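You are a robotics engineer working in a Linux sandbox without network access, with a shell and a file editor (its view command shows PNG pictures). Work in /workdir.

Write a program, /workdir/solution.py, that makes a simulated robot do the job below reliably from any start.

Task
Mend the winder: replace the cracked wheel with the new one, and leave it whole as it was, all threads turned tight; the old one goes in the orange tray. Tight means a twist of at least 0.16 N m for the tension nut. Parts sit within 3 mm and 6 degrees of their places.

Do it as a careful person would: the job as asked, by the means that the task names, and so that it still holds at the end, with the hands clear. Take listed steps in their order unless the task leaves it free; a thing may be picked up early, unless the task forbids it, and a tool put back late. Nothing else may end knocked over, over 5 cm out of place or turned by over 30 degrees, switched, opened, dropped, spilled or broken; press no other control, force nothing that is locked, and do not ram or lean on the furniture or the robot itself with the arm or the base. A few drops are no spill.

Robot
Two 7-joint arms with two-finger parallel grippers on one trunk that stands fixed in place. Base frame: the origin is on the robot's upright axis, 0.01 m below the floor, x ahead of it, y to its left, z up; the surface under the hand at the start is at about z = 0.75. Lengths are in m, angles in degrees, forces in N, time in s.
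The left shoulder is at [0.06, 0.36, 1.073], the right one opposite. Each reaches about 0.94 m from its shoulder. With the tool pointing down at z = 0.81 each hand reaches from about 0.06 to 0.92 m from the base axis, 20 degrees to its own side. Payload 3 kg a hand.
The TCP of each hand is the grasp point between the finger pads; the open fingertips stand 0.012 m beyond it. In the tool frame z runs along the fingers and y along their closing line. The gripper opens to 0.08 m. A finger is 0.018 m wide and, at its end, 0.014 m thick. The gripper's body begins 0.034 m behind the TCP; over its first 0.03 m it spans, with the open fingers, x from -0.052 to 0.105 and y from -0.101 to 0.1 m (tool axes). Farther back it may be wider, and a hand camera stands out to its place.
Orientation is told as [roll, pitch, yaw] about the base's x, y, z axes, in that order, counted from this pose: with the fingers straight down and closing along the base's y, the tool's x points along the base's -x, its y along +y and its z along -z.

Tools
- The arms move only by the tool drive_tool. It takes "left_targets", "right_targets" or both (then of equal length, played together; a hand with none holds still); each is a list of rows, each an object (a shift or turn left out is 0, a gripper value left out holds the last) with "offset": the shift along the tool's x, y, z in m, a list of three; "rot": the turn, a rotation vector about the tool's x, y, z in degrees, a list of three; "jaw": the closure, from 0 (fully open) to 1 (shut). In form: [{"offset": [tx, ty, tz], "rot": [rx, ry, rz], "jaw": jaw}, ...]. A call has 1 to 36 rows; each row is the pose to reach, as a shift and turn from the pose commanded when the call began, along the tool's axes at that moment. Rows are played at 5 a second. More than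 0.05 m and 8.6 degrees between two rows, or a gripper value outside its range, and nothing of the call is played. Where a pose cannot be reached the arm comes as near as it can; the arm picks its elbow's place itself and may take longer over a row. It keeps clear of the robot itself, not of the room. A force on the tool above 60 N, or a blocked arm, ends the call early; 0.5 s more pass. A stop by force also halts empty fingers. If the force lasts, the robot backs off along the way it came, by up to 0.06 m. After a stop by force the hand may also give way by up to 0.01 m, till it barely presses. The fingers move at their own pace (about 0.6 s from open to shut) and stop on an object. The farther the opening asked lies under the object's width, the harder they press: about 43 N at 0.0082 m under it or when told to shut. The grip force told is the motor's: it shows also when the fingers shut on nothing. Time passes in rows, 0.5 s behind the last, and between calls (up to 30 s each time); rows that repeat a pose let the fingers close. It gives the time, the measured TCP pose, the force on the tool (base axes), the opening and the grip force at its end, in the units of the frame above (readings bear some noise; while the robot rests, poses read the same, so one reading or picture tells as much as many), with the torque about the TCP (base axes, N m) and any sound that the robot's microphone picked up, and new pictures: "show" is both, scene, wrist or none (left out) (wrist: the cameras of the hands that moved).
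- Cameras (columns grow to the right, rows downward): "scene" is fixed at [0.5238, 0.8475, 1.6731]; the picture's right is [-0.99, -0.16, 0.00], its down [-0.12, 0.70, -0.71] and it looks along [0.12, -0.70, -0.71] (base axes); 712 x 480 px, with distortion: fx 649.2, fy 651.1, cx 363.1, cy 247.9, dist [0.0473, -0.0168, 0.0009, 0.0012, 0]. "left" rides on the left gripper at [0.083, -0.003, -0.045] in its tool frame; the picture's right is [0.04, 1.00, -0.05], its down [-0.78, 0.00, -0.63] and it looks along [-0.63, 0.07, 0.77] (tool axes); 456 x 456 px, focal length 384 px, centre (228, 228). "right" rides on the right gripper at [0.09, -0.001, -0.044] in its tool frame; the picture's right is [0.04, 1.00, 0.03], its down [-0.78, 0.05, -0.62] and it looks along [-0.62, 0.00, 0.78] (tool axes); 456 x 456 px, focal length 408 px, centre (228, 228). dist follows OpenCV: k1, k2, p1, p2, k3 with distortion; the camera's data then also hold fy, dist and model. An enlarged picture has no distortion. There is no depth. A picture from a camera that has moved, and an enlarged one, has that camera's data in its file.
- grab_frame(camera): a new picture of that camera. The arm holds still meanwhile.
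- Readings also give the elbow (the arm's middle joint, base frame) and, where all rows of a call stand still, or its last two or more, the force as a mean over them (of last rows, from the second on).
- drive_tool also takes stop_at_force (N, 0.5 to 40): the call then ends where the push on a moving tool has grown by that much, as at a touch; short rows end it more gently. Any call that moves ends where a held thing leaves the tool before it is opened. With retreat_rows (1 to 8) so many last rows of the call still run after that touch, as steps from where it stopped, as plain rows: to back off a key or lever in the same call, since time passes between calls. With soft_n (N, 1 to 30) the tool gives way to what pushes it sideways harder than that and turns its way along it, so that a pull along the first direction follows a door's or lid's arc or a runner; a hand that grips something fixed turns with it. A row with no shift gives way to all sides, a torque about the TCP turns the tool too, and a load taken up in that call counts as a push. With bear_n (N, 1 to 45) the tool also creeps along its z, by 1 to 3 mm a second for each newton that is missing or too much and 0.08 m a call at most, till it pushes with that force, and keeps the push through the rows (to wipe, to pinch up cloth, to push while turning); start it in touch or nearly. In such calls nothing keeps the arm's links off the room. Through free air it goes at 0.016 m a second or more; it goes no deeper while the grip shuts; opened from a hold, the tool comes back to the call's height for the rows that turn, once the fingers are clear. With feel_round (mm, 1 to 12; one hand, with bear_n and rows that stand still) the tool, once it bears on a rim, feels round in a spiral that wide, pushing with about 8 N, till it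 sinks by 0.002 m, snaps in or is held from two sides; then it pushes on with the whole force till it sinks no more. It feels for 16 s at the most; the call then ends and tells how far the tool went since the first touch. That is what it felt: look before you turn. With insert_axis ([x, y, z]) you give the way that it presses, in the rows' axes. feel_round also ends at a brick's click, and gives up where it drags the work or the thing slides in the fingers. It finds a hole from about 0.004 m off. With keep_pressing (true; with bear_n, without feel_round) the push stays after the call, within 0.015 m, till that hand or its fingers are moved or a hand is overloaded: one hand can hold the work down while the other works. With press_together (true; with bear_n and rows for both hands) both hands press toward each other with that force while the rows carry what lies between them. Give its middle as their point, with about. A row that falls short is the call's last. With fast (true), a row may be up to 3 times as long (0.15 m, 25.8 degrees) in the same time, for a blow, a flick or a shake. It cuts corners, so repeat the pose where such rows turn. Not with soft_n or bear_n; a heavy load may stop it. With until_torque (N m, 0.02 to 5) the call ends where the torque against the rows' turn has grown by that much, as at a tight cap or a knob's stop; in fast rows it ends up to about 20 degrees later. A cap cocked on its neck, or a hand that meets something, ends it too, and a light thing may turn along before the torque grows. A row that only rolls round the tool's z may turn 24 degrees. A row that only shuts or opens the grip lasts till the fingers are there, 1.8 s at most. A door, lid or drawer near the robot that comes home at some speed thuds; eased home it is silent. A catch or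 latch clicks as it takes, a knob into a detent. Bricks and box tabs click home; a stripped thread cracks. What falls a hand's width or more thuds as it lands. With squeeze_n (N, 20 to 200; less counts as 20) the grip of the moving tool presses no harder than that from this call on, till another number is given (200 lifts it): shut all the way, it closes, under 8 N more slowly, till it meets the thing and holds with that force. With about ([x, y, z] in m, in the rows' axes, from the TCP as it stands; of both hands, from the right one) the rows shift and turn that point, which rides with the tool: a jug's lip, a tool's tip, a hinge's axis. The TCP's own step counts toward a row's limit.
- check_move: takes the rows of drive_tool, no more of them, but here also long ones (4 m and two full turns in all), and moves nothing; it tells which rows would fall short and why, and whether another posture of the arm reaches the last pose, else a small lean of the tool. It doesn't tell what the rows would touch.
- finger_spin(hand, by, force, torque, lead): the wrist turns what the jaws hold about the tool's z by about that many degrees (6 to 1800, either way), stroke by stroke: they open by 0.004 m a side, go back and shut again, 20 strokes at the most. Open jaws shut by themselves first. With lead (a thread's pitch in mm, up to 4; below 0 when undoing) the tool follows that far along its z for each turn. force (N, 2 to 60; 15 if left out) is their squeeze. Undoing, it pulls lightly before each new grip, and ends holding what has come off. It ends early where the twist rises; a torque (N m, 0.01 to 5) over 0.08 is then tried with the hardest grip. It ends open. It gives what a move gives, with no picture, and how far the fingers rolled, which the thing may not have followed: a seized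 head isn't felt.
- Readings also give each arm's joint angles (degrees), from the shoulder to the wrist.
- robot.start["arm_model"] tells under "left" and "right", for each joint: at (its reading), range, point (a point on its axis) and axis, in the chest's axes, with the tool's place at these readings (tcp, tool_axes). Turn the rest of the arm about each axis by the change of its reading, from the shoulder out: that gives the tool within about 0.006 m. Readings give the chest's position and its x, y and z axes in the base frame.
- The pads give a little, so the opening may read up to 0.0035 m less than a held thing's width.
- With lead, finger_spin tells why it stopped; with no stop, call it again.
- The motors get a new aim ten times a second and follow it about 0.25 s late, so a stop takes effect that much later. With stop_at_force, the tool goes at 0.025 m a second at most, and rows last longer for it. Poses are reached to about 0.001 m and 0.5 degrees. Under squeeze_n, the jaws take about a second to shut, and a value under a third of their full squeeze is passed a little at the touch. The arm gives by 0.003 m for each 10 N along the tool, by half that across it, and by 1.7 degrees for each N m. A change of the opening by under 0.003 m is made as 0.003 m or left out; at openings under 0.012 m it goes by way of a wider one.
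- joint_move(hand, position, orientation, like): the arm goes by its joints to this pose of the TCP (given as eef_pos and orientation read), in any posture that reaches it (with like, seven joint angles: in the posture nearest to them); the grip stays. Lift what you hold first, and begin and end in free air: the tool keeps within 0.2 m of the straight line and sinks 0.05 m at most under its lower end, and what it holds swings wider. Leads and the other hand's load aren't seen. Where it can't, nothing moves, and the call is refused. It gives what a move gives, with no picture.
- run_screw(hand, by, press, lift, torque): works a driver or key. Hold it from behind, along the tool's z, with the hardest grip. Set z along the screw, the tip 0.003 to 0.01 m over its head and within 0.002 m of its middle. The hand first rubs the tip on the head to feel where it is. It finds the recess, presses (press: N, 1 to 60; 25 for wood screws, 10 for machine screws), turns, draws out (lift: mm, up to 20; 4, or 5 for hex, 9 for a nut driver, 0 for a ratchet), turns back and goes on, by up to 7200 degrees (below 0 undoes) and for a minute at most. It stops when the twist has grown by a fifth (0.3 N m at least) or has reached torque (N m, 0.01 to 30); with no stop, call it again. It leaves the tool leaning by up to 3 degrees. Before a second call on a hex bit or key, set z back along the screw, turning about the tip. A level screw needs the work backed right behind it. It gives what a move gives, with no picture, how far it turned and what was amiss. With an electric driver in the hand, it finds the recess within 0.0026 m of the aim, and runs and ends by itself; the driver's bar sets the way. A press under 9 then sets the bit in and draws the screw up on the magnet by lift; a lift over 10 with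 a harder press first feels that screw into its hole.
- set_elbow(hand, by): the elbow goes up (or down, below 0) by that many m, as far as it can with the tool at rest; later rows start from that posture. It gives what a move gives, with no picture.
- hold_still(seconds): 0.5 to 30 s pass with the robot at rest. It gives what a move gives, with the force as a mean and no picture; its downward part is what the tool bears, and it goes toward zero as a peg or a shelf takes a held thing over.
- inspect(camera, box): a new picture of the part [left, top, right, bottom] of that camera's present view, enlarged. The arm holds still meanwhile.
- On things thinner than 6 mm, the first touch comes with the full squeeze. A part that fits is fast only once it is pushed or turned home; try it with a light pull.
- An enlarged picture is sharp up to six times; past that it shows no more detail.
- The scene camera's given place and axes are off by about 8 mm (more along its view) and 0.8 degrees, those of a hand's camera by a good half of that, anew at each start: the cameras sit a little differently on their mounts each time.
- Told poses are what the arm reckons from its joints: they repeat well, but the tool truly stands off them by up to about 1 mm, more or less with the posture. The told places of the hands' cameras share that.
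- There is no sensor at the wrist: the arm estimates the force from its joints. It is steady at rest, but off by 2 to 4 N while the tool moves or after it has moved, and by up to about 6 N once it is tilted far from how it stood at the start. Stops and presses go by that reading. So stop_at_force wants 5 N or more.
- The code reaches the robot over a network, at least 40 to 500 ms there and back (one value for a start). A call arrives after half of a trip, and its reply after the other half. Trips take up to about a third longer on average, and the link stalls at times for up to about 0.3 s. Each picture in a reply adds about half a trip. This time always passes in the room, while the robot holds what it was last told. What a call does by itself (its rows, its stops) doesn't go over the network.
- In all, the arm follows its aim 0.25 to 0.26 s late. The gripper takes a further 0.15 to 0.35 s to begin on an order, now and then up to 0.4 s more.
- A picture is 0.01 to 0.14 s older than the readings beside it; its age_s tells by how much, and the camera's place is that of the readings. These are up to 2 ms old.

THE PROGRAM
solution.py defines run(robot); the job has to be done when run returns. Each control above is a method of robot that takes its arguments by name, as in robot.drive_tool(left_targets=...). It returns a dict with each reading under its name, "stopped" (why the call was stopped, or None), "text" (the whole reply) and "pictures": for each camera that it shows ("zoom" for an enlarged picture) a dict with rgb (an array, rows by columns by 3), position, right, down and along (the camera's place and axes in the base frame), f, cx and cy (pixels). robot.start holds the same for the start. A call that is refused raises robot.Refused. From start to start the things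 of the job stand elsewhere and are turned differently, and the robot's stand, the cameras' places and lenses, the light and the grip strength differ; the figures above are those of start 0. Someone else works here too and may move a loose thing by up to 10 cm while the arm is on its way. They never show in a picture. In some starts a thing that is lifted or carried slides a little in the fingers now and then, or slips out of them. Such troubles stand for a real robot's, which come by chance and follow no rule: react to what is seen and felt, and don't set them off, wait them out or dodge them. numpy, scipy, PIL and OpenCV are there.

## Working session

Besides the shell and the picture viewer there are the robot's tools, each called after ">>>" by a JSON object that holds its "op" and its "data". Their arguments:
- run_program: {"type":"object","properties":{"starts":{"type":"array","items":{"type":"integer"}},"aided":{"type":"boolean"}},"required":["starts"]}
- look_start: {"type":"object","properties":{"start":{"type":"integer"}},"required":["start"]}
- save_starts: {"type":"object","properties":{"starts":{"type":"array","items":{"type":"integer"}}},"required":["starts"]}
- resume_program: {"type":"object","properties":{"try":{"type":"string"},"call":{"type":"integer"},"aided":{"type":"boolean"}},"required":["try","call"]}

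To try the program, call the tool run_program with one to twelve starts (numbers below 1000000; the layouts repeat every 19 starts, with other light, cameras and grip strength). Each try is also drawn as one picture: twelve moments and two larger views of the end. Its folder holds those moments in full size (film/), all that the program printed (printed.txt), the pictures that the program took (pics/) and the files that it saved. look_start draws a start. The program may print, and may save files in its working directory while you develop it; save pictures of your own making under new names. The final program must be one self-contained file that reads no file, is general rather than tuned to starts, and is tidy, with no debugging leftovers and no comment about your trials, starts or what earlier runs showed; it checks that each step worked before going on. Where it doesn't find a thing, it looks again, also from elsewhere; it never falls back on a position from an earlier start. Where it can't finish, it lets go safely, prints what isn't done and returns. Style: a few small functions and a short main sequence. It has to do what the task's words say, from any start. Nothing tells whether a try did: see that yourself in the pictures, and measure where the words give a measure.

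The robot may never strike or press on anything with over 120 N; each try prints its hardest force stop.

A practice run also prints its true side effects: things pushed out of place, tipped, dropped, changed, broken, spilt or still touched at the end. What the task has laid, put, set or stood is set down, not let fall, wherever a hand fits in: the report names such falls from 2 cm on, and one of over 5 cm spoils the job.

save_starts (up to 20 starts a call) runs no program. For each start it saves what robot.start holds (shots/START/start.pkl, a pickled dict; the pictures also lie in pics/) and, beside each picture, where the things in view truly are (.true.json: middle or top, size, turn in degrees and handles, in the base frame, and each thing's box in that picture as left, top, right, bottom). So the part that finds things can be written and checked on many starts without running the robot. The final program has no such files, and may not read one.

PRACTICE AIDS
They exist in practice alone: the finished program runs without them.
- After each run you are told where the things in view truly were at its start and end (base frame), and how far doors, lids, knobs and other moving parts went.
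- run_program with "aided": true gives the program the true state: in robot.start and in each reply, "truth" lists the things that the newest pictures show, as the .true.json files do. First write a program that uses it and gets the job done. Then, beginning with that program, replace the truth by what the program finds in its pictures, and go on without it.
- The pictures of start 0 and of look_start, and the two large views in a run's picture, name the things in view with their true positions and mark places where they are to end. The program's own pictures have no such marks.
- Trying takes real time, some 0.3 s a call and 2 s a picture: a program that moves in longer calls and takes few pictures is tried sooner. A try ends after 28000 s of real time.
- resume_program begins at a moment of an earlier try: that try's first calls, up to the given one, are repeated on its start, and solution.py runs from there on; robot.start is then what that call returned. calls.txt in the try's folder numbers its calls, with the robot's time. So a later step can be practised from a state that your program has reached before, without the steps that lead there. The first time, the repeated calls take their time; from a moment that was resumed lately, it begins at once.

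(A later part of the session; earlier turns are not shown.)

```bash
cd /workdir && sed -n 420,1000p dev/main.py
```

```text
        self.main = self.winder = self.tray = None
        self.parts = []
        self.cells = self.room = self.clutter = None

    def rise(self, hand):
        if hand.tcp[2] < self.table + HOVER - 0.01:
            hand.move(at_height(hand.tcp, self.table + HOVER), pitch=hand.angles[1], step=0.025)

    def withdraw(self, hand):
        if apart(hand.tcp, hand.rest) > 0.01:
            self.rise(hand)
            hand.travel(hand.rest, 0)

    def hover(self, hand, point, yaw, pitch=0, height=HOVER):
        """Bring a hand over a point, with the other one out of the way."""
        self.withdraw(self.hands[hand is self.hands[0]])
        self.rise(hand)
        hand.travel(at_height(point, self.table + height), yaw, pitch)

    def survey(self, height=0.375, hands=None):
        """Views of all the table within reach."""
        for hand in hands or self.hands:
            for x, ys in ((0.385, (0.4, 0.2, 0.0)), (0.58, (0.0, 0.2, 0.4))):
                for y in ys:
                    self.hover(hand, (x, y * hand.side), 0, height=height)
                    yield hand.look()

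    def views_of(self, hand, point):
        """The present view, then views from round the point, then of the whole table."""
        yield hand.look()
        yaw = hand.angles[2]
        for turn, height in ((0, 0.26), (90, 0.22), (-90, 0.22), (180, 0.26)):
            self.hover(hand, point, yaw + turn, height=height)
            yield hand.look()
        yield from self.survey(0.32, sorted(self.hands, key=lambda other: other is not hand))

    def search(self, hand, name, find, point):
        """What `find` sees nearest to the point where the thing was last."""
        for view in self.views_of(hand, point):
            found = find(view)
            if found:
                return min(found, key=lambda thing: apart(thing.place, point))
        raise Failed(f"the {name} is not to be seen within reach")

    def see_part(self, view, part):
        """Sightings of a loose part on the table, in the tray or on the winder's deck."""
        found = []
        for level in (0, TRAY_FLOOR, DECK * self.scale):
            found += [c for c in find_part(view, part, self.table + level) if self.level_at(c.place) == level]
        return found

    def level_at(self, point):
        if outside(self.winder, point) < 0:
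            return DECK * self.scale
        return TRAY_FLOOR if outside(self.tray, point) < 0 else 0

    def spindle_yaw(self):
        """The hand works along the winder, with its camera on the robot's side."""
        return (self.winder.yaw + 90) % 180 - 90

    def spindle(self, height):
        return at_height(self.winder.place, self.table + height)

    def sight_winder(self):
        """Look at the winder until it is where it was last seen."""
        for _ in range(6):
            last, yaw = self.winder.place, self.spindle_yaw()
            self.hover(self.main, last - 0.03 * heading(yaw), yaw, height=0.205)
            self.winder = self.search(self.main, "winder",
                                      lambda view: find_winder(view, self.table, self.scale, 0.05), last)
            if apart(self.winder.place, last) < 0.002:
                return
        raise Failed("the winder does not stand still")

    def sight_tray(self, hand):
        """Look at the tray until it is where it was last seen."""
        for _ in range(6):
            last = self.tray.place
            yaw = bearing(last - hand.shoulder)
            self.hover(hand, last - 0.04 * heading(yaw), yaw, height=0.18)
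            self.tray = self.search(hand, "tray", lambda view: find_tray(view, self.table), last)
            if apart(self.tray.place, last) < 0.005:
                return
        raise Failed("the tray does not stand still")

    def map_table(self, views, new_wheel):
        """Find the bare table; whatever else is behind it is taken to rise as a leaflet does."""
        cell = 0.002
        cells = grid(np.arange(0.3, 1.05, cell), np.arange(-0.75, 0.75, cell), self.table)
        nearest, plain = np.full(cells.shape[:2], np.inf), np.zeros(cells.shape[:2], bool)
        for view in views:
            rgb, seen = view.colours(cells)
            detail = np.linalg.norm(ndimage.gaussian_laplace(np.sqrt(rgb), 1.2, axes=(0, 1)), axis=2)
            marks, _ = ndimage.label(detail > max(0.1, 3.5 * np.median(detail[seen])), np.ones((3, 3)))
            marked = (marks > 0) & (np.bincount(marks.ravel())[marks] > 12)
            use = seen & (apart(cells, view.eye) < nearest)
            nearest[use] = apart(cells, view.eye)[use]
            plain[use] = (~marked & (rgb.mean(-1) > 0.35 * np.percentile(view.rgb, 90)))[use]
        room = ndimage.distance_transform_edt(plain) * cell
        fields, _ = ndimage.label(room > 0.014)
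        level = (fields > 0) & (np.bincount(fields.ravel())[fields] * cell ** 2 > 0.012)
        known = ((outside(self.winder, cells) < 0.035) | (outside(self.tray, cells) < 0.035)
                 | (apart(cells, new_wheel) < 0.045))
        contact = np.bincount(fields[level & known], minlength=fields.max() + 1)
        bare = contact[fields] > 0.25 * contact.max()
        depth = ndimage.distance_transform_edt(~level & ~ndimage.binary_erosion(known, iterations=7)) * cell - 0.014
        raised = (depth > 0) & (depth < 0.1) & np.maximum.accumulate(bare, 0)
        self.cells, self.room = cells[::4, ::4], (room * bare)[::4, ::4]
        self.clutter = (cells + UP * (0.01 + 1.4 * depth[..., None]))[::4, ::4][raised[::4, ::4]]

    def obstacles(self, but):
        """Points on top of everything that stands on the table, but for one part."""
        winder, scale, circle = self.winder, self.scale, heading(np.arange(0, 360, 30))
        points = [self.clutter,
                  self.cells[outside(winder, self.cells) < 0.003] + UP * DECK * scale,
                  self.cells[abs(outside(self.tray, self.cells)) < 0.004] + UP * TRAY_RIM]
        for side, top in ((-0.5, 0.075), (0, SPINDLE_TIP), (0.5, 0.095)):
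            foot = self.spindle(0) + side * FELT_TO_PLATE * scale * heading(winder.yaw + 90)
            points += [foot + 0.007 * circle + UP * z * scale for z in np.linspace(0.06, top, 4)]
        for part in self.parts:
            if part is not but:
                foot = self.spindle(part.seat) if part.place is None else part.place
                points.append(foot + part.radius * circle + UP * part.height)
        return np.vstack(points)

    def free_spot(self, part, hand, poses, taker):
        """Bare table near the winder where `hand` can take these poses and `taker` pick the part up."""
        room = np.min([self.room, outside(self.winder, self.cells), outside(self.tray, self.cells)]
                      + [apart(self.cells, other.place) - other.radius for other in self.parts
                         if other is not part and other.place is not None], 0)
        usable = ((room > part.radius + 0.005) & (taker.spare_reach(self.cells) > 0)
                  & (hand.spare_reach(self.cells) > -0.004 * abs(poses[0][1])))
        spots, obstacles = self.cells[usable], self.obstacles(part)
        appeal = room[usable].clip(max=0.06) - 0.06 * apart(spots, self.winder.place)
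        best = (-np.inf, None, None)
        for k in np.argsort(-appeal)[::1 + len(spots) // 400]:
            if appeal[k] + 3 * AMPLE < best[0] + 0.003:
                break
            grip = best_grip(hand, part, spots[k], obstacles, poses)
            margin = min(grip.margin, best_grip(taker, part, spots[k], obstacles).margin)
            if margin > -0.003 and appeal[k] + 3 * margin > best[0]:
                best = (appeal[k] + 3 * margin, spots[k], grip)
        if best[1] is None:
            raise Failed(f"there is no room to set down the {part.name}")
        return best[1:]


# ---------------------------------------------------------------- getting to know the bench

def triangulate(bench, hand, find, point, yaw, height):
    """Look at one thing from several sides and solve for its place and for the level part of the
    camera's mounting error. Returns them with the sightings, or None if these disagree."""
    rows, values, sightings = [0.05 * np.eye(2, 5, 3)], [np.zeros(2)], []
    for turn, back in ((45, 0.03), (0, 0.08), (0, 0.01), (-45, 0.03), (-135, 0.03), (-180, 0.02)):
        facing = yaw + turn * hand.side
        bench.hover(hand, point - back * heading(facing), facing, height=height)
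        view = hand.look()
        for thing in [t for t in find(view) if apart(t.place, point) < 0.04][:1]:
            point = thing.place
            ray = (point - view.eye) / np.linalg.norm(point - view.eye)
            across = np.eye(3) - np.outer(ray, ray)
            rows.append(across @ np.hstack([np.eye(3), -tool_axes(hand.angles)[:, :2]]))
            values.append(across @ view.eye)
            sightings.append((thing, view.eye))
    rows, values = np.vstack(rows), np.hstack(values)
    solution = np.linalg.lstsq(rows, values, rcond=None)[0]
    if len(sightings) >= 4 and abs(rows @ solution - values).max() < 0.002:
        return solution[:3], solution[3:], sightings


def nearest_sighting(bench, views, name, find):
    """What `find` sees from closest by; the table is looked over again if it sees nothing."""
    for height in (None, 0.44, 0.32):
        views += bench.survey(height) if height else []
        found = [(apart(thing.place, view.eye), thing) for view in views for thing in find(view)]
        if found:
            return min(found, key=lambda pair: pair[0])[1]
    raise Failed(f"the {name} is not to be seen")


def chart(bench, views):
    """Enter the tray, the new wheel and the bare table, at the height and size known so far."""
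    bench.parts = make_parts(bench.scale)
    wheel = bench.parts.new_wheel
    bench.tray = nearest_sighting(bench, views, "tray", lambda view: find_tray(view, bench.table))
    top = nearest_sighting(bench, views, wheel.name, lambda view: find_part(view, wheel, bench.table))
    wheel.place = at_height(top.place, bench.table)
    bench.map_table(views, wheel.place)


def choose_hand(bench):
    """The hand that reaches the winder and the most bare table beside it."""
    roomy = bench.cells[(bench.room > 0.04) & (apart(bench.cells, bench.winder.place) < 0.3)]
    return max(bench.hands, key=lambda hand: (min(hand.spare_reach(bench.winder.place), 0.02),
                                              np.sum(hand.spare_reach(roomy) > 0.02)))


def touch_table(bench):
    hand = bench.main
    spot, grip = bench.free_spot(bench.parts.nut, hand, [(0, 0)], hand)
    bench.hover(hand, spot, grip.yaw)
    hand.jaws(0.02)
    hand.move(spot + 0.05 * UP, step=0.02)
    for _ in range(3):
        if not hand.feel(spot - 0.03 * UP):
            break
        z = hand.tcp[2]
        hand.move(hand.tcp + 0.008 * UP)
        if hand.feel(spot - 0.03 * UP) and abs(hand.tcp[2] - z) < 0.001:
            return hand.tcp[2] - FINGERTIP
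    raise Failed("the table is not felt where it is seen")


def explore(bench):
    """Find the things, choose the working hand, and measure its camera, the table and the winder."""
    for _ in range(3):
        views = list(bench.survey())
        bench.winder = nearest_sighting(bench, views, "winder", lambda view: find_winder(view, bench.table))
        bench.scale = bench.winder.size[1] / 0.19
        chart(bench, views)
        bench.main = choose_hand(bench)
        solved = triangulate(bench, bench.main, lambda view: find_winder(view, bench.table),
                             bench.winder.place, bench.spindle_yaw(), 0.205)
        if solved:
            break
    else:
        raise Failed("the views of the winder do not agree")
    axis, level_error, sightings = solved
    bench.scale = np.median([box.size[1] / 0.19 * (eye[2] - axis[2]) / (eye[2] - box.place[2])
                             for box, eye in sightings])
    bench.table = touch_table(bench)
    bench.main.camera_error = np.append(level_error, axis[2] - bench.table - DECK * bench.scale)
    bench.winder = bench.winder._replace(place=axis)
    bench.sight_winder()
    chart(bench, views)


# ---------------------------------------------------------------- taking parts

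def comes_off(hand):
    """A pull on the held nut that is too light to lift the winder: does the nut follow?"""
    start = hand.tcp[2]
    for _ in range(3):
        hand.move(hand.tcp + UP * GIVE * (hand.read("force")[2] + 5.5))
        if hand.tcp[2] > start + 0.001:
            return True
        if hand.read("force")[2] < -3:
            break
    return False


def regrip(bench, hand, nut, height, turn):
    """Let go of the nut, wind the wrist to `turn` and grip again; returns the unloaded torque."""
    hand.jaws(2 * nut.radius + 0.01)
    hand.twist(turn)
    idle = hand.read("moment")[2]
    hand.move(bench.spindle(height + nut.hold))
    idle += hand.read("moment")[2]
    if not hand.grip(nut):
        raise Slipped
    return idle / 2


def unscrew(bench, hand, nut):
    """Turn the gripped nut off stroke by stroke. The first turn presses the winder down,
    which would otherwise turn along."""
    hand.grip(nut, squeeze=200)
    hand.press()
    hand.twist(hand.turn + 40, step=4)
    for stroke in range(24):
        height = nut.seat + min(stroke * THREAD * STROKE / 360, nut.height / 2)
        regrip(bench, hand, nut, height, -STROKE / 2)
        hand.twist(STROKE / 2)
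        if comes_off(hand):
            return
    raise Failed("the nut does not come off")


def lift_off_spindle(bench, hand, part):
    for _ in range(3):
        if not hand.feel(at_height(hand.tcp, bench.table + HOVER), step=0.005, force=9):
            return
    raise Failed(f"the {part.name} sticks on the spindle")


def take_off(bench, part):
    """Take a part off the spindle; returns the hand, or None if the part isn't there."""
    hand = bench.main
    bench.sight_winder()
    hand.jaws(2 * part.radius + 0.014)
    bench.hover(hand, bench.winder.place, bench.spindle_yaw())
    hand.feel(bench.spindle(part.seat + part.hold), step=0.003)
    if not hand.grip(part):
        hand.jaws(2 * part.radius + 0.014)
        part.place = bench.spindle(0)
        return None
    if part is bench.parts.nut and not comes_off(hand):
        unscrew(bench, hand, part)
    lift_off_spindle(bench, hand, part)
    return hand


def choose_grip(bench, part, place, taker):
    """The hand and grip for a loose part: `taker` held upright, unless room or reach forbid it."""
    def merit(choice):
        hand, grip = choice
        return min(grip.margin, 4 * grip.margin) - 0.012 * bool(grip.pitch) + 0.011 * (hand is taker)

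    obstacles = bench.obstacles(part)
    return max(((hand, best_grip(hand, part, place, obstacles, [(0, pitch)]))
                for pitch in PITCHES for hand in bench.hands), key=merit)


def calibrate(bench, hand, part):
    """Measure the second hand's camera on a part whose height is known."""
    top = part.place + UP * part.height
    solved = triangulate(bench, hand, lambda view: find_part(view, part, part.place[2]),
                         top, bearing(top - hand.shoulder), HOVER + 0.02)
    if solved:
        place, level_error, _ = solved
        hand.camera_error = np.append(level_error, place[2] - top[2])


def pick_up(bench, part, taker):
    """One try at a loose part; returns the hand that holds it, or None."""
    def within_reach(view):
        return [top for top in bench.see_part(view, part)
                if choose_grip(bench, part, top.place - UP * part.height, taker)[1].margin > -AMPLE]

    expected = part.place
    hand, grip = choose_grip(bench, part, expected, taker)
    bench.hover(hand, expected, grip.yaw)
    hand.jaws(2 * part.radius + 0.012)
    top = bench.search(hand, part.name, within_reach, expected)
    part.place = top.place - UP * part.height
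    if apart(part.place, expected) > 0.01:
        return None
    if not hand.camera_error.any():
        calibrate(bench, hand, part)
        return None
    if part.tumbled:
        grip = best_grip(hand, part, part.place, bench.obstacles(part), [(0, grip.pitch)], top.yaw)
    bench.hover(hand, top.place, grip.yaw)
    hand.move(top.place + 0.06 * UP, grip.yaw, grip.pitch, step=0.02)
    if not still_there(hand.look(), part):
        return None
    tcp = part.place + UP * part.hold
    hand.feel(tcp, grip.pitch, step=0.003)
    if hand.tcp[2] > tcp[2] + 0.003 or not hand.grip(part):
        hand.jaws(2 * part.radius + 0.012)
        return None
    bench.rise(hand)
    return hand


# ---------------------------------------------------------------- placing parts

def set_down(bench, hand, part, place, grip):
    """Lower the part until it rests, and let go; tells whether it rested where it should."""
    tcp = place + UP * part.hold
    bench.hover(hand, place, grip.yaw, grip.pitch)
    hand.move(tcp + 0.03 * UP, grip.yaw, grip.pitch, step=0.02)
    hand.feel(tcp - 0.01 * UP, grip.pitch)
    if hand.tcp[2] > tcp[2] + 0.007:
        return False
    hand.jaws(2 * part.radius + 0.008)
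    part.place = place
    return True


def park(bench, hand, part, taker=None):
    """Set the part on bare table, from where `taker` can pick it up."""
    pitch = 5 * round(hand.angles[1] / 5)
    for _ in range(3):
        spot, grip = bench.free_spot(part, hand, [(0, pitch)], taker or hand)
        if set_down(bench, hand, part, spot, grip):
            return True
        bench.room = np.minimum(bench.room, apart(bench.cells, spot))
    raise Failed(f"the {part.name} cannot be set down")


def stand_up(bench, hand, spring):
    """Tell by a second grip across the first whether the spring lies on its side. If it does,
    take it by its waist with the hand leaning one way and set it down leaning the other."""
    spot, grip = bench.free_spot(spring, hand, RIGHTING, hand)
    waist = hand.read("width")
    if not set_down(bench, hand, spring, spot, grip):
        return
    hand.jaws(2 * spring.radius + 0.02)
    hand.twist(hand.turn + 90)
    if not hand.grip(spring):
        raise Slipped
    across = hand.read("width")
    spring.tumbled = abs(across - waist) > 0.001 or across > 2 * spring.radius + 0.001
    hand.jaws(2 * spring.radius + 0.012)
    if spring.tumbled and across > waist:
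        hand.feel(spot + 0.04 * UP, step=0.005)
        hand.move(spot + 0.04 * UP, grip.yaw, LEAN_BACK)
        hand.feel(spot + 0.017 * UP, LEAN_BACK)
        if not hand.grip(spring):
            raise Slipped
        set_down(bench, hand, spring, spot, grip._replace(pitch=LEAN_AHEAD))


def lay_in_tray(bench, hand, part):
    bench.sight_tray(hand)
    place = bench.tray.place
    grip = best_grip(hand, part, place, bench.obstacles(part))
    if hand.spare_reach(place) < -0.003 or not set_down(bench, hand, part, place, grip):
        return False
    bench.rise(hand)
    return any(outside(bench.tray, c.place) < -part.radius for c in find_part(hand.look(), part, place[2]))


def slide_down(bench, hand, part, spirals):
    """Lower the held part to its seat, feeling round for the spindle if need be, and let go."""
    bench.sight_winder()
    seat = bench.spindle(part.seat + part.hold)
    bench.hover(hand, seat, bench.spindle_yaw())
    hand.feel(seat - 0.004 * UP)
    for width in spirals:
        if hand.tcp[2] > seat[2] + 0.005:
            hand.drive([{}] * 3, bear_n=5, feel_round=width)
            hand.move(hand.tcp + 0.001 * UP)
            hand.feel(at_height(hand.tcp, seat[2] - 0.004))
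    if hand.tcp[2] > seat[2] + 0.005 or apart(hand.tcp, seat) > 0.008:
        lift_off_spindle(bench, hand, part)
        return False
    hand.jaws(2 * part.radius + 0.014)
    part.place = None
    return True


def fit(bench, hand, part):
    return slide_down(bench, hand, part, spirals=(4, 5))


def fit_spring(bench, hand, spring):
    """Seat the spring; two grips across each other centre it on the much thinner spindle."""
    if not slide_down(bench, hand, spring, spirals=()):
        spring.tumbled = True
        return False
    for yaw in (bench.spindle_yaw() - 90 * hand.side, bench.spindle_yaw()):
        hand.move(bench.spindle(spring.seat + spring.hold), yaw)
        if not hand.grip(spring):
            raise Slipped
        hand.jaws(2 * spring.radius + 0.014)
    return True


def start_thread(bench, hand, nut):
    """Turn the nut on the spindle's tip until it withstands a light pull. In case it sits off
    the middle of the fingers, it is also tried a little to either side."""
    for shift in (0, -0.002, 0.002):
        bench.sight_winder()
        yaw = max(bench.spindle_yaw(), hand.middle_yaw(bench.winder.place))
        seat = bench.spindle(nut.seat + nut.hold) + shift * heading(yaw)
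        bench.hover(hand, seat, yaw)
        hand.feel(seat)
        run_down(hand)
        if not comes_off(hand):
            nut.place = None
            return True
        lift_off_spindle(bench, hand, nut)
    return False


def run_down(hand):
    """One stroke down the thread; tells whether it met resistance."""
    hand.press()
    return bool(hand.twist(-STROKE / 2, step=5, until_torque=1.75 * TIGHT))


def tighten(hand, nut, idle):
    """Turn the nut on by small steps, reading the torque at rest; tells whether it came tight."""
    hand.grip(nut, squeeze=200)
    hand.press()
    torques = [0] * 16
    for step in range(50):
        hand.twist(hand.turn - 1.5)
        torques.append(hand.read("moment")[2] - idle)
        if any(np.mean(torques[-n:]) > TIGHT + TORQUE_NOISE / np.sqrt(n) for n in (1, 4, 16)):
            return True
        if step > 11 and np.mean(torques[-6:]) < 0.4 * TIGHT:
            break
    return False


def screw_on(bench, hand, nut):
    """Run the nut down until it binds, tighten it, and see whether it sits where it belongs."""
    if not start_thread(bench, hand, nut):
        return False
    idle, bound = [], False
    for _ in range(30):
        idle.append(regrip(bench, hand, nut, nut.seat + 0.002, STROKE / 2))
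        if bound and tighten(hand, nut, np.mean(idle)):
            break
        bound = run_down(hand)
    else:
        raise Failed("the nut does not come tight")
    hand.jaws(2 * nut.radius + 0.016)
    bench.sight_winder()
    return nut_is_down(hand.look(), nut, bench.spindle(nut.seat + nut.height))


# ---------------------------------------------------------------- the job

def bring(bench, part, deliver):
    """Take a part from wherever it is and deliver it. It goes by way of the table if it has to
    change hands or grip, and is looked for and fetched again if it slips."""
    misses = 0
    for _ in range(24):
        taker = bench.main
        if deliver is lay_in_tray and taker.spare_reach(bench.tray.place) < 0:
            taker = max(bench.hands, key=lambda hand: hand.spare_reach(bench.tray.place))
        try:
            hand = take_off(bench, part) if part.place is None else pick_up(bench, part, taker)
            if hand is taker and abs(hand.angles[1]) < 4:
                if part.tumbled:
                    stand_up(bench, hand, part)
                elif deliver(bench, hand, part):
                    return
                else:
                    misses += 1
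            if hand and hand.load:
                park(bench, hand, part, taker)
        except Slipped:
            hand = min(bench.hands, key=lambda hand: hand.tcp[2])
            hand.jaws(2 * part.radius + 0.012)
            on_spindle = apart(hand.tcp, bench.winder.place) < 0.06
            part.place = None if on_spindle else at_height(hand.tcp, bench.table)
            part.tumbled = part is bench.parts.spring
        if misses > 3:
            break
    raise Failed(f"the {part.name} could not be brought to its place")


def let_go(bench):
    """Set down whatever is still held and take both hands away."""
    for hand in sorted(bench.hands, key=lambda hand: hand.tcp[2]):
        if hand.load and hand.tcp[2] > bench.table + HOVER - 0.01:
            park(bench, hand, hand.load)
        hand.jaws(min(hand.read("width") + 0.01, 0.08))
        bench.withdraw(hand)


def run(robot):
    bench = Bench(robot)
    steps = [("take off the nut", "nut", park),
             ("take off the spring", "spring", park),
             ("take off the disc", "disc", park),
             ("put the cracked wheel in the tray", "old_wheel", lay_in_tray),
             ("fit the new wheel", "new_wheel", fit),
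             ("refit the disc", "disc", fit),
             ("refit the spring", "spring", fit_spring),
             ("screw the nut tight", "nut", screw_on)]
    try:
        explore(bench)
        while steps:
            _, name, deliver = steps[0]
            bring(bench, getattr(bench.parts, name), deliver)
            steps.pop(0)
    except (Failed, robot.Refused) as trouble:
        print(f"Stopped: {trouble}. Not done: {', '.join(step[0] for step in steps)}.")
    try:
        let_go(bench)
    except (Failed, Slipped, robot.Refused) as trouble:
        print(f"The hands could not be cleared: {trouble}")
```

```bash
cd /workdir && cat dev/harness.py && cat dev/mk.sh && cat dev/ed.py && cat dev/sm.py && cat dev/aim.py && ls tries | tail -30
```

```text
# ======== dev harness (not part of the final program)
import time as _time, sys as _sys, traceback as _tb
_run=run
def run(robot):
    L=open('log.txt','w'); np.set_printoptions(precision=4,suppress=True,linewidth=200); G=_run.__globals__; st={'t':0,'d':0,'n':0,'truth':{},'b':None}
    rng=np.random.default_rng(int(abs(sum(robot.start['left_eef_pos']))*1e4)+SEED)
    def log(*a): print('%5.1f #%d'%(st['t'],st['n']),' '*st['d'],*a,file=L,flush=True)
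    def short(x):
        if isinstance(x,Hand): return x.name
        if isinstance(x,Part): return x.name.split()[-1]+('' if x.place is None else str(x.place))
        if isinstance(x,(Bench,View)): return ''
        if callable(x): return x.__name__
        if isinstance(x,np.ndarray): return str(x) if x.size<7 else ''
        if isinstance(x,(float,np.floating)): return '%.4g'%x
        if isinstance(x,(tuple,list)): return '('+' '.join(short(i) for i in x[:6])+')'
        return str(x)
    def wrap(o,n):
        f=o[n] if isinstance(o,dict) else getattr(o,n)
        def g(*a,**k):
            if isinstance(a[0],Bench): st['b']=a[0]
            log('>',n,*map(short,a)); st['d']+=1
            try: r=f(*a,**k)
            except Exception as e: st['d']-=1; log('!',n,repr(e)); raise
            st['d']-=1; log('<',n,short(r)[:200]); return r
        g.__name__=n
        if isinstance(o,dict): o[n]=g
        else: setattr(o,n,g)
    for n in 'explore triangulate nearest_sighting choose_hand touch_table comes_off unscrew take_off pick_up set_down park lay_in_tray slide_down start_thread fit_spring calibrate screw_on bring let_go stand_up tighten'.split():
        if n in G: wrap(G,n)
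    for n in 'search free_spot'.split(): wrap(Bench,n)
    class R:
        start=robot.start; Refused=robot.Refused
        def __getattr__(s,n):
            def f(**k):
                if INJECT and n=='drive_tool' and len(k)==1 and st['b']:
                    key=list(k)[0]; h=st['b'].hands[key[0]=='r']; rows=k[key]
                    if h.load and len(rows)>4 and 'offset' in rows[0] and st.get(h.load.name,0)<INJECT and rng.random()<0.17:
                        j=rng.integers(1,len(rows)-1); rows=[dict(x) for x in rows]+[dict(rows[-1]) for _ in range(4)]
                        rows[max(j-1,0)]['jaw']=float(1-(h.read('width')+.008)/.08); k={key:rows[:j+3]}; st[h.load.name]=st.get(h.load.name,0)+1; log('INJECT',h.load.name)
                r=getattr(robot,n)(**k); st['n']+=1; st['t']=r.get('t',st['t'])
                if st['t']>(2400 if INJECT else 1500)+robot.start.get('t',0): raise RuntimeError('dev time limit')
                if n=='drive_tool':
                    h='left' if 'left_targets' in k else 'right'; b=st['b']; p=np.array(r[h+'_eef_pos'])
                    ex=[l[:150] for l in r['text'].split('\n') if not l.startswith(('t:','left_','right_','chest','right joints','left joints','stops so'))]
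                    ex=['TOUCH' if 'changed by as much' in l else 'TORQUE' if 'torque grew' in l else l for l in ex]
                    log('  .',h[0],len(k[h+'_targets']),' '.join('%s=%s'%(a[:5],v) for a,v in k.items() if 'targets' not in a),'%.4f %.4f h%.4f'%(p[0],p[1],p[2]-(b.table if b else 0)),r[h+'_orientation'],'F',r[h+'_force'],'Mz',r[h+'_moment'][2],'w',r[h+'_width'],r[h+'_finger_force'],*ex)
                for t in r.get('truth') or []:
                    if 'centre' in t and any(w in t['name'] for w in('wheel','tension','pressure','winder','tray')):
                        o=st['truth'].get(t['name']); v=(t['centre'],t['yaw'],t['tilt'])
                        if o is None or np.linalg.norm(np.subtract(o[0],v[0]))>0.0009 or abs(o[1]-v[1])>1.5 or o[2]!=v[2]: log('  TRUE',t['name'],*v,t['foot_top_z']); st['truth'][t['name']]=v
                return r
            return f
    t0=_time.process_time()
    try: _run(R())
    except Exception: _tb.print_exc(file=L); raise
    finally:
        b=st['b']; log('END cpu %.0f'%(_time.process_time()-t0),'table',short(b.table),'scale',short(b.scale),[h.camera_error for h in b.hands],short(b.winder))
        import pickle; pickle.dump(dict(table=b.table,scale=b.scale,cells=b.cells,room=b.room,clutter=b.clutter,winder=b.winder and tuple(b.winder),tray=b.tray and tuple(b.tray),err={h.name:h.camera_error for h in b.hands}),open('state.pkl','wb'))
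cd /workdir; (cat dev/main.py; echo "INJECT=${1:-0}; SEED=${2:-0}"; cat dev/harness.py) > solution.py; python -c "import solution"
class Ed:
    def __init__(s): s.s=open('/workdir/dev/main.py').read()
    def sub(s,a,b,new):
        i=s.s.index(a); j=s.s.index(b,i) if b else len(s.s); s.s=s.s[:i]+new+s.s[j:]
    def rep(s,a,new):
        assert s.s.count(a)==1,(s.s.count(a),a); s.s=s.s.replace(a,new)
    def save(s): open('/workdir/dev/main.py','w').write(s.s)
"""one line per run: end state, events"""
import sys,glob,re,os,numpy as np
for d in sorted(glob.glob(f'/workdir/runs/{sys.argv[1]}_start*'),key=lambda d:(d.split('/')[-1][:3],int(d.split('start')[1]))):
    L=open(d+'/log.txt').read().split('\n')
    wy=[float(l.split('] ')[1].split()[0]) for l in L if 'TRUE bobbin' in l]
    ev=[]
    for i,l in enumerate(L):
        t=l.split('#')[0].strip()
        m=re.search(r'! (\w+) (\w+)',l)
        if m and '! ' not in L[i-1]: ev.append(f'{t}:{m[2]}@{m[1]}')
        m=re.search(r'< (slide_down|start_thread|screw_on|set_down|lay_in_tray|tighten|take_off|triangulate) (False|None)',l)
        if m: ev.append(f'{t}:{m[1]}X')
        if 'feel_=' in l: ev.append(f'{t}:spiral')
        if '> stand_up' in l: ev.append(f'{t}:stand_up')
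    tq=[]
    for i,l in enumerate(L):
        if '< tighten True' in l: tq=[re.search(r'Mz (\S+)',x)[1] for x in L[:i] if ' Mz ' in x][-4:]
    print(d.split('/')[-1],[l for l in L if 'END' in l][0].split('table')[0].strip(),'picks',sum('> pick_up' in l for l in L),'dyaw',wy and (wy[-1]-wy[0]+180)%360-180,'tq',*tq,'|',*ev[:12],open(d+'/printed.txt').read().strip()[:150] if os.path.exists(d+'/printed.txt') else '')
"""aim errors when lowering on the spindle"""
import sys,glob,re,numpy as np
np.set_printoptions(precision=1,suppress=True,sign=' ',floatmode='fixed')
for d in sorted(sum((glob.glob(f'/workdir/runs/{a}_start*') for a in sys.argv[1:]),[])):
    L=open(d+'/log.txt').read().split('\n'); T={}; k=0
    for i,l in enumerate(L):
        m=re.search(r'TRUE \w+ (\w+) (\[.*?\])',l)
        if m and 'old' not in l and 'crack' not in l: T[m[1]]=np.array(eval(m[2]))[:2]
        m=re.search(r'< search \(\[ *(\S+) +(\S+)',l)
        if m: est=np.array([float(m[1]),float(m[2])])
        m=re.search(r'> (?:slide_down|start_thread) +\w+ (\w+)',l)
        if m: part=m[1]; k=2
        m=re.search(r' \. [lr] .*?(\S+) (\S+) h(\S+) (\[.*?\])',l)
        if m and k:
            k-=1
            if k==1: hov=np.array([float(m[1]),float(m[2])]); yaw=np.radians(eval(m[4])[2]); R=np.array([[np.cos(yaw),np.sin(yaw)],[-np.sin(yaw),np.cos(yaw)]])
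            else:
                tcp=np.array([float(m[1]),float(m[2])]); sp=[x for x in L[i+1:i+8] if 'feel_=' in x]
                print(d.split('start')[-1],part[:4],'part-tcp',R@(T[part]-hov)*1e3,'axis-est',R@(T['winder']-est)*1e3,'tcp-est',R@(tcp-est)*1e3, ('SPIRAL %s'%(R@np.array(eval(re.search(r'touch: (\[.*?\])',sp[0])[1]))[:2]*1e3) if 'touch: ' in sp[0] else 'SPIRAL') if sp else '')ls: cannot access 'tries': No such file or directory
```

```bash
cd /workdir && ls runs | tail -40 && cat dev/lg.py dev/pv.py dev/ex.sh dev/exl.sh dev/e3.py && python dev/aim.py 023 025 | grep nut
```

```text
019_start7
019_start8
019_start9
020_start17
021_start17
022_start10
022_start11
022_start12
022_start13
022_start14
022_start15
022_start16
022_start18
022_start19
022_start21
022_start27
022_start39
023_start11
023_start13
023_start16
023_start19
023_start40
023_start41
023_start42
023_start43
023_start44
023_start45
023_start46
023_start47
024_start47
025_start13
025_start48
025_start49
025_start50
025_start52
025_start53
025_start54
025_start55
025_start56
025_start57
import sys,re
run,a,b=sys.argv[1],float(sys.argv[2]),float(sys.argv[3]); mode=sys.argv[4] if len(sys.argv)>4 else ''
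for l in open(f'/workdir/runs/{run}/log.txt'):
    m=re.match(r'\s*([\d.]+) #',l)
    if m and not a<=float(m[1])<=b: continue
    if 'leaflet' in l: continue
    if 'q' in mode and re.search(r' \. [lr] ',l): continue
    if 't' not in mode and 'TRUE' in l: continue
    if 'comes_off' in l and 'True' not in l or '> search' in l or '> free_spot' in l: continue
    l=re.sub(r' +',' ',l.rstrip()).replace(', ',',').replace('squee=','sq').replace('stop_=','st')
    print(l[:190])
import json,sys,pickle,glob,numpy as np
sys.path.insert(0,'/workdir/dev')
from PIL import Image
import main as M
def view(png,err=None):
    j=json.load(open(png[:-4]+'.json')); 
    pic=dict(j); pic['rgb']=np.array(Image.open(png).convert('RGB'))
    # tool axes guessed from the camera's
    r,d,a=(np.array(j[k]) for k in('right','down','along'))
    y=r; z=-0.625*d+0.78*a; x=np.cross(y,z); T=np.array([x,y,z]).T
    return M.View(pic,T,np.zeros(3) if err is None else err)
def state(run): return pickle.load(open(f'/workdir/runs/{run}/state.pkl','rb'))
import re,os
def looks(run):
    """(png, hand, call, truth dict) for each picture of an aided run"""
    d=f'/workdir/runs/{run}'
    calls=[int(l.split()[0]) for l in open(d+'/calls.txt') if 'grab_frame' in l or 'inspect' in l]
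    pics=sorted((p for p in glob.glob(d+'/pics/*.png') if '/000_' not in p),key=lambda p:int(os.path.basename(p).split('_')[0]))
    ev=[]
    for l in open(d+'/log.txt'):
        m=re.match(r'\s*[\d.]+ #(\d+)\s+TRUE (.*?) (\[.*?\]) (\S+) (\S+)',l)
        if m: ev.append((int(m[1]),m[2],np.array(eval(m[3])),float(m[4]),float(m[5])))
    out=[]
    for c,p in zip(calls,pics):
        out.append((p,'left' if 'left' in os.path.basename(p) else 'right',c,{n:(x,y,t) for k,n,x,y,t in ev if k<=c}))
    return out
cd /workdir; cat dev/main.py dev/exh.py $1 > solution.py; python -c "import solution"
cd /workdir; (cat dev/main.py dev/exh.py $1; echo "INJECT=SEED=0"; cat dev/harness.py) > solution.py; python -c "import solution"
def run(robot):
    b=restore(robot,'023_start47'); h=b.hands[1]; nut=b.parts.nut
    def sh(tag):
        r=robot.grab_frame(camera='scene'); r2=robot.grab_frame(camera='right')
        T={t['name']:t for t in r['truth']+r2['truth']}
        print(tag,h.tcp,h.read('force'),[(T[n]['centre'],T[n]['yaw'],T[n]['tilt']) for n in ('bobbin winder','tension spring','tension nut') if n in T])
    h.drive([{"jaw":float(1-.0374/.08)}],squeeze_n=30); sh('open')
    b.rise(h); sh('rise')
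    h.jaws(nut.radius); sh('jaws')
    top=b.spindle(nut.seat+nut.height+FINGERTIP)
    h.feel(top-0.003*UP); sh('touch')
    h.jaws(0.0235); sh('open')
    b.rise(h); sh('rise')
    for k in range(4):
        robot.hold_still(seconds=5); sh('wait')
11 nut part-tcp [ 0.0 -1.1] axis-est [-0.2 -0.9] tcp-est [ 0.4 -1.3] 
16 nut part-tcp [ 1.3  0.6] axis-est [ 0.8  0.1] tcp-est [ 0.3 -0.1] 
19 nut part-tcp [ 1.2  0.3] axis-est [ 0.8 -0.3] tcp-est [-30.9   0.8] 
40 nut part-tcp [ 0.7 -0.6] axis-est [-0.5  0.2] tcp-est [-0.1 -1.1] 
41 nut part-tcp [ 1.2  0.2] axis-est [ 0.9  0.7] tcp-est [ 0.1  0.6] 
43 nut part-tcp [ 0.1 -0.9] axis-est [ 0.3  1.3] tcp-est [ 0.1 -0.5] 
44 nut part-tcp [ 0.7  0.5] axis-est [-0.2  0.6] tcp-est [ 0.2  0.1] 
45 nut part-tcp [ 0.6 -0.1] axis-est [-0.6 -0.1] tcp-est [-0.2  0.1] 
46 nut part-tcp [ 2.2  0.5] axis-est [ 0.1 -0.0] tcp-est [-0.2 -0.9] 
47 nut part-tcp [ 1.4 -1.1] axis-est [ 0.0 -0.1] tcp-est [ 0.7 -1.6] 
48 nut part-tcp [ 2.9 -0.2] axis-est [-0.9 -0.1] tcp-est [-0.6  0.3] 
48 nut part-tcp [ 1.3 -0.3] axis-est [-0.2  0.2] tcp-est [ 0.6 -0.8] 
49 nut part-tcp [-0.3 -0.0] axis-est [ 0.2 -0.2] tcp-est [ 0.9 -0.4] 
50 nut part-tcp [ 1.6  0.7] axis-est [-0.3  0.9] tcp-est [-0.4 -0.1] 
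50 nut part-tcp [-0.8  1.4] axis-est [ 0.1  1.2] tcp-est [ 0.3 -0.8] 
52 nut part-tcp [ 0.9 -0.9] axis-est [ 0.9 -0.1] tcp-est [ 0.1  0.0] 
53 nut part-tcp [ 3.0 -0.5] axis-est [-0.1  0.6] tcp-est [-0.5 -0.7] 
53 nut part-tcp [ 3.2 -0.4] axis-est [-0.4  0.5] tcp-est [ 0.5  0.2] 
53 nut part-tcp [-0.3  0.1] axis-est [-0.2  0.7] tcp-est [ 0.8 -0.1] 
54 nut part-tcp [ 1.7  0.1] axis-est [-0.2 -0.3] tcp-est [ 0.1 -0.2] 
55 nut part-tcp [ 1.1  0.0] axis-est [-0.1  0.1] tcp-est [-0.0 -0.8] 
56 nut part-tcp [-0.1 -0.7] axis-est [-0.6  0.2] tcp-est [ 0.3  0.4] 
57 nut part-tcp [ 2.0 -0.2] axis-est [-0.2  0.3] tcp-est [ 0.2 -0.2] 
```

```bash
cd /workdir && grep -n "start_thread" runs/025_start48/log.txt runs/025_start53/log.txt | head; awk '/> start_thread/{c++} c==1{print; n++} n>45{exit}' runs/025_start48/log.txt | cut -c1-210
```

```text
runs/025_start48/log.txt:543:700.3 #346    > start_thread  right nut[ 0.6746 -0.0057  0.7391]
runs/025_start48/log.txt:566:720.7 #355    < start_thread True
runs/025_start48/log.txt:667:833.9 #404    > start_thread  right nut[ 0.6757 -0.2405  0.7391]
runs/025_start48/log.txt:683:852.5 #412    < start_thread True
runs/025_start53/log.txt:472:624.5 #306    > start_thread  right nut[ 0.6295 -0.158   0.7476]
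runs/025_start53/log.txt:537:694.5 #335    < start_thread False
runs/025_start53/log.txt:568:724.1 #349    > start_thread  right nut[ 0.623  -0.1604  0.7476]
runs/025_start53/log.txt:629:792.2 #377    < start_thread True
runs/025_start53/log.txt:708:899.2 #426    > start_thread  right nut[ 0.6282 -0.1597  0.7476]
runs/025_start53/log.txt:725:920.3 #435    < start_thread True
700.3 #346    > start_thread  right nut[ 0.6746 -0.0057  0.7391]
701.9 #347       . r 4  0.7454 -0.0646 h0.2051 [-0.1, 0.0, -24.0] F [-0.5, -0.5, -0.3] Mz 0.04 w 0.0283 31.0
701.9 #347       TRUE tension nut [0.748, -0.066, 0.938] 114.0 180 [0.93, 0.946]
701.9 #347     > search  right winder <lambda> [ 0.7721 -0.0765  0.7869]
701.9 #348     < search ([ 0.7719 -0.0763  0.7869] -24.07 [0.0959 0.2025])
705.8 #349       . r 13  0.7715 -0.0758 h0.1448 [0.0, 0.0, 66.5] F [0.4, -1.7, -0.2] Mz 0.16 w 0.0283 31.4
705.8 #349       TRUE tension nut [0.773, -0.073, 0.878] -156.0 180 [0.87, 0.886]
709.6 #350       . r 19 stop_=6 0.7723 -0.0759 h0.1212 [0.0, 0.0, 66.5] F [-0.8, -2.4, -0.7] Mz 0.22 w 0.0283 30.7 TOUCH
709.6 #350       TRUE tension nut [0.774, -0.073, 0.854] -156.0 180 [0.846, 0.862]
711.0 #351       . r 3 bear_=15 0.7732 -0.0755 h0.1211 [-0.2, -0.3, 66.5] F [-4.1, -1.8, 14.6] Mz 0.2 w 0.0283 31.1
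711.0 #351       TRUE bobbin winder [0.772, -0.076, 0.793] -110.0 0 [0.739, 0.846]
711.0 #351       TRUE tension nut [0.775, -0.072, 0.854] -156.0 180 [0.846, 0.863]
717.2 #352       . r 27 until=0.28 0.7743 -0.0770 h0.1211 [0.5, 0.0, -68.0] F [-0.3, -2.2, 13.6] Mz -0.01 w 0.0283 30.2
717.2 #352       TRUE bobbin winder [0.771, -0.076, 0.793] -110.0 0 [0.739, 0.846]
717.2 #352       TRUE tension nut [0.776, -0.081, 0.854] 69.0 179 [0.846, 0.863]
717.2 #352     > comes_off right
718.4 #353        . r 2  0.7731 -0.0767 h0.1213 [-0.3, 0.0, -68.0] F [2.3, -2.0, 4.5] Mz 0.18 w 0.0283 30.9
718.4 #353        TRUE tension nut [0.774, -0.08, 0.854] 69.0 179 [0.846, 0.863]
719.6 #354        . r 2  0.7719 -0.0762 h0.1211 [-0.2, -0.1, -68.0] F [0.7, -2.4, 2.1] Mz 0.01 w 0.0283 31.1
719.6 #354        TRUE tension nut [0.773, -0.08, 0.854] 69.0 179 [0.846, 0.863]
720.7 #355        . r 2  0.7720 -0.0759 h0.1219 [-0.3, 0.0, -68.0] F [0.5, -2.0, -0.9] Mz -0.02 w 0.0283 30.9
720.7 #355        TRUE tension nut [0.773, -0.08, 0.855] 69.0 179 [0.847, 0.863]
720.7 #355     < comes_off False
720.7 #355    < start_thread True
722.1 #356      . r 1 squee=30 0.7722 -0.0759 h0.1222 [-0.3, 0.0, -68.0] F [0.4, -2.0, -0.8] Mz 0.0 w 0.0393 0.1
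722.1 #356      TRUE tension spring [0.772, -0.075, 0.826] -58.0 0 [0.816, 0.835]
722.1 #356      TRUE tension nut [0.79, -0.112, 0.793] -33.0 0 [0.785, 0.801]
725.3 #357      . r 12  0.7718 -0.0758 h0.1225 [0.0, 0.0, -157.8] F [0.3, -1.1, 1.4] Mz 0.16 w 0.0393 0.1
726.5 #358      . r 2  0.7723 -0.0767 h0.1110 [-0.1, -0.1, -158.4] F [0.3, -1.2, -0.4] Mz 0.13 w 0.0393 0.1
730.2 #359      . r 1 squee=30 0.7722 -0.0765 h0.1111 [-0.1, -0.1, -158.1] F [-0.5, -1.7, -0.1] Mz 0.21 w 0.0057 32.2
730.2 #359      TRUE bobbin winder [0.772, -0.077, 0.793] -110.0 0 [0.739, 0.846]
730.2 #359      TRUE pressure disc [0.772, -0.077, 0.812] 146.0 180 [0.807, 0.816]
730.2 #359   ! screw_on Slipped()
731.6 #360     . r 1 squee=30 0.7722 -0.0765 h0.1111 [-0.1, -0.1, -158.1] F [-0.6, -1.9, -0.2] Mz 0.19 w 0.0416 0.1
731.6 #360   > take_off  nut
733.0 #361      . r 3  0.7724 -0.0766 h0.1449 [-0.1, -0.1, -158.1] F [-0.3, -0.3, -2.1] Mz 0.04 w 0.0416 0.0
739.8 #362      . r 30  0.7438 -0.0642 h0.2050 [0.0, -0.1, -24.5] F [0.8, -1.1, -0.4] Mz 0.09 w 0.0416 0.0
739.8 #362    > search  right winder <lambda> [ 0.7719 -0.0763  0.7869]
739.8 #363    < search ([ 0.7721 -0.0765  0.7869] -24 [0.096  0.2026])
741.7 #364      . r 1 squee=30 0.7438 -0.0643 h0.2050 [0.0, -0.1, -24.4] F [0.8, -1.1, -0.4] Mz 0.07 w 0.0446 0.2
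743.1 #365      . r 3  0.7725 -0.0767 h0.1450 [-0.1, -0.1, -23.9] F [-0.4, -0.4, -1.1] Mz 0.09 w 0.0446 0.0
746.4 #366      . r 13 stop_=6 0.7723 -0.0759 h0.1091 [-0.1, -0.1, -23.9] F [0.6, -2.0, -0.4] Mz 0.22 w 0.0446 0.0
750.4 #367      . r 1 squee=30 0.7722 -0.0765 h0.1087 [0.0, 0.1, -23.9] F [2.5, -2.0, -0.3] Mz 0.13 w 0.0057 31.4
750.4 #367      TRUE bobbin winder [0.772, -0.076, 0.793] -110.0 0 [0.739, 0.846]
750.4 #367      TRUE new wheel [0.773, -0.076, 0.801] 18.0 0 [0.794, 0.807]
750.4 #367      TRUE pressure disc [0.772, -0.076, 0.812] 146.0 180 [0.807, 0.816]
```

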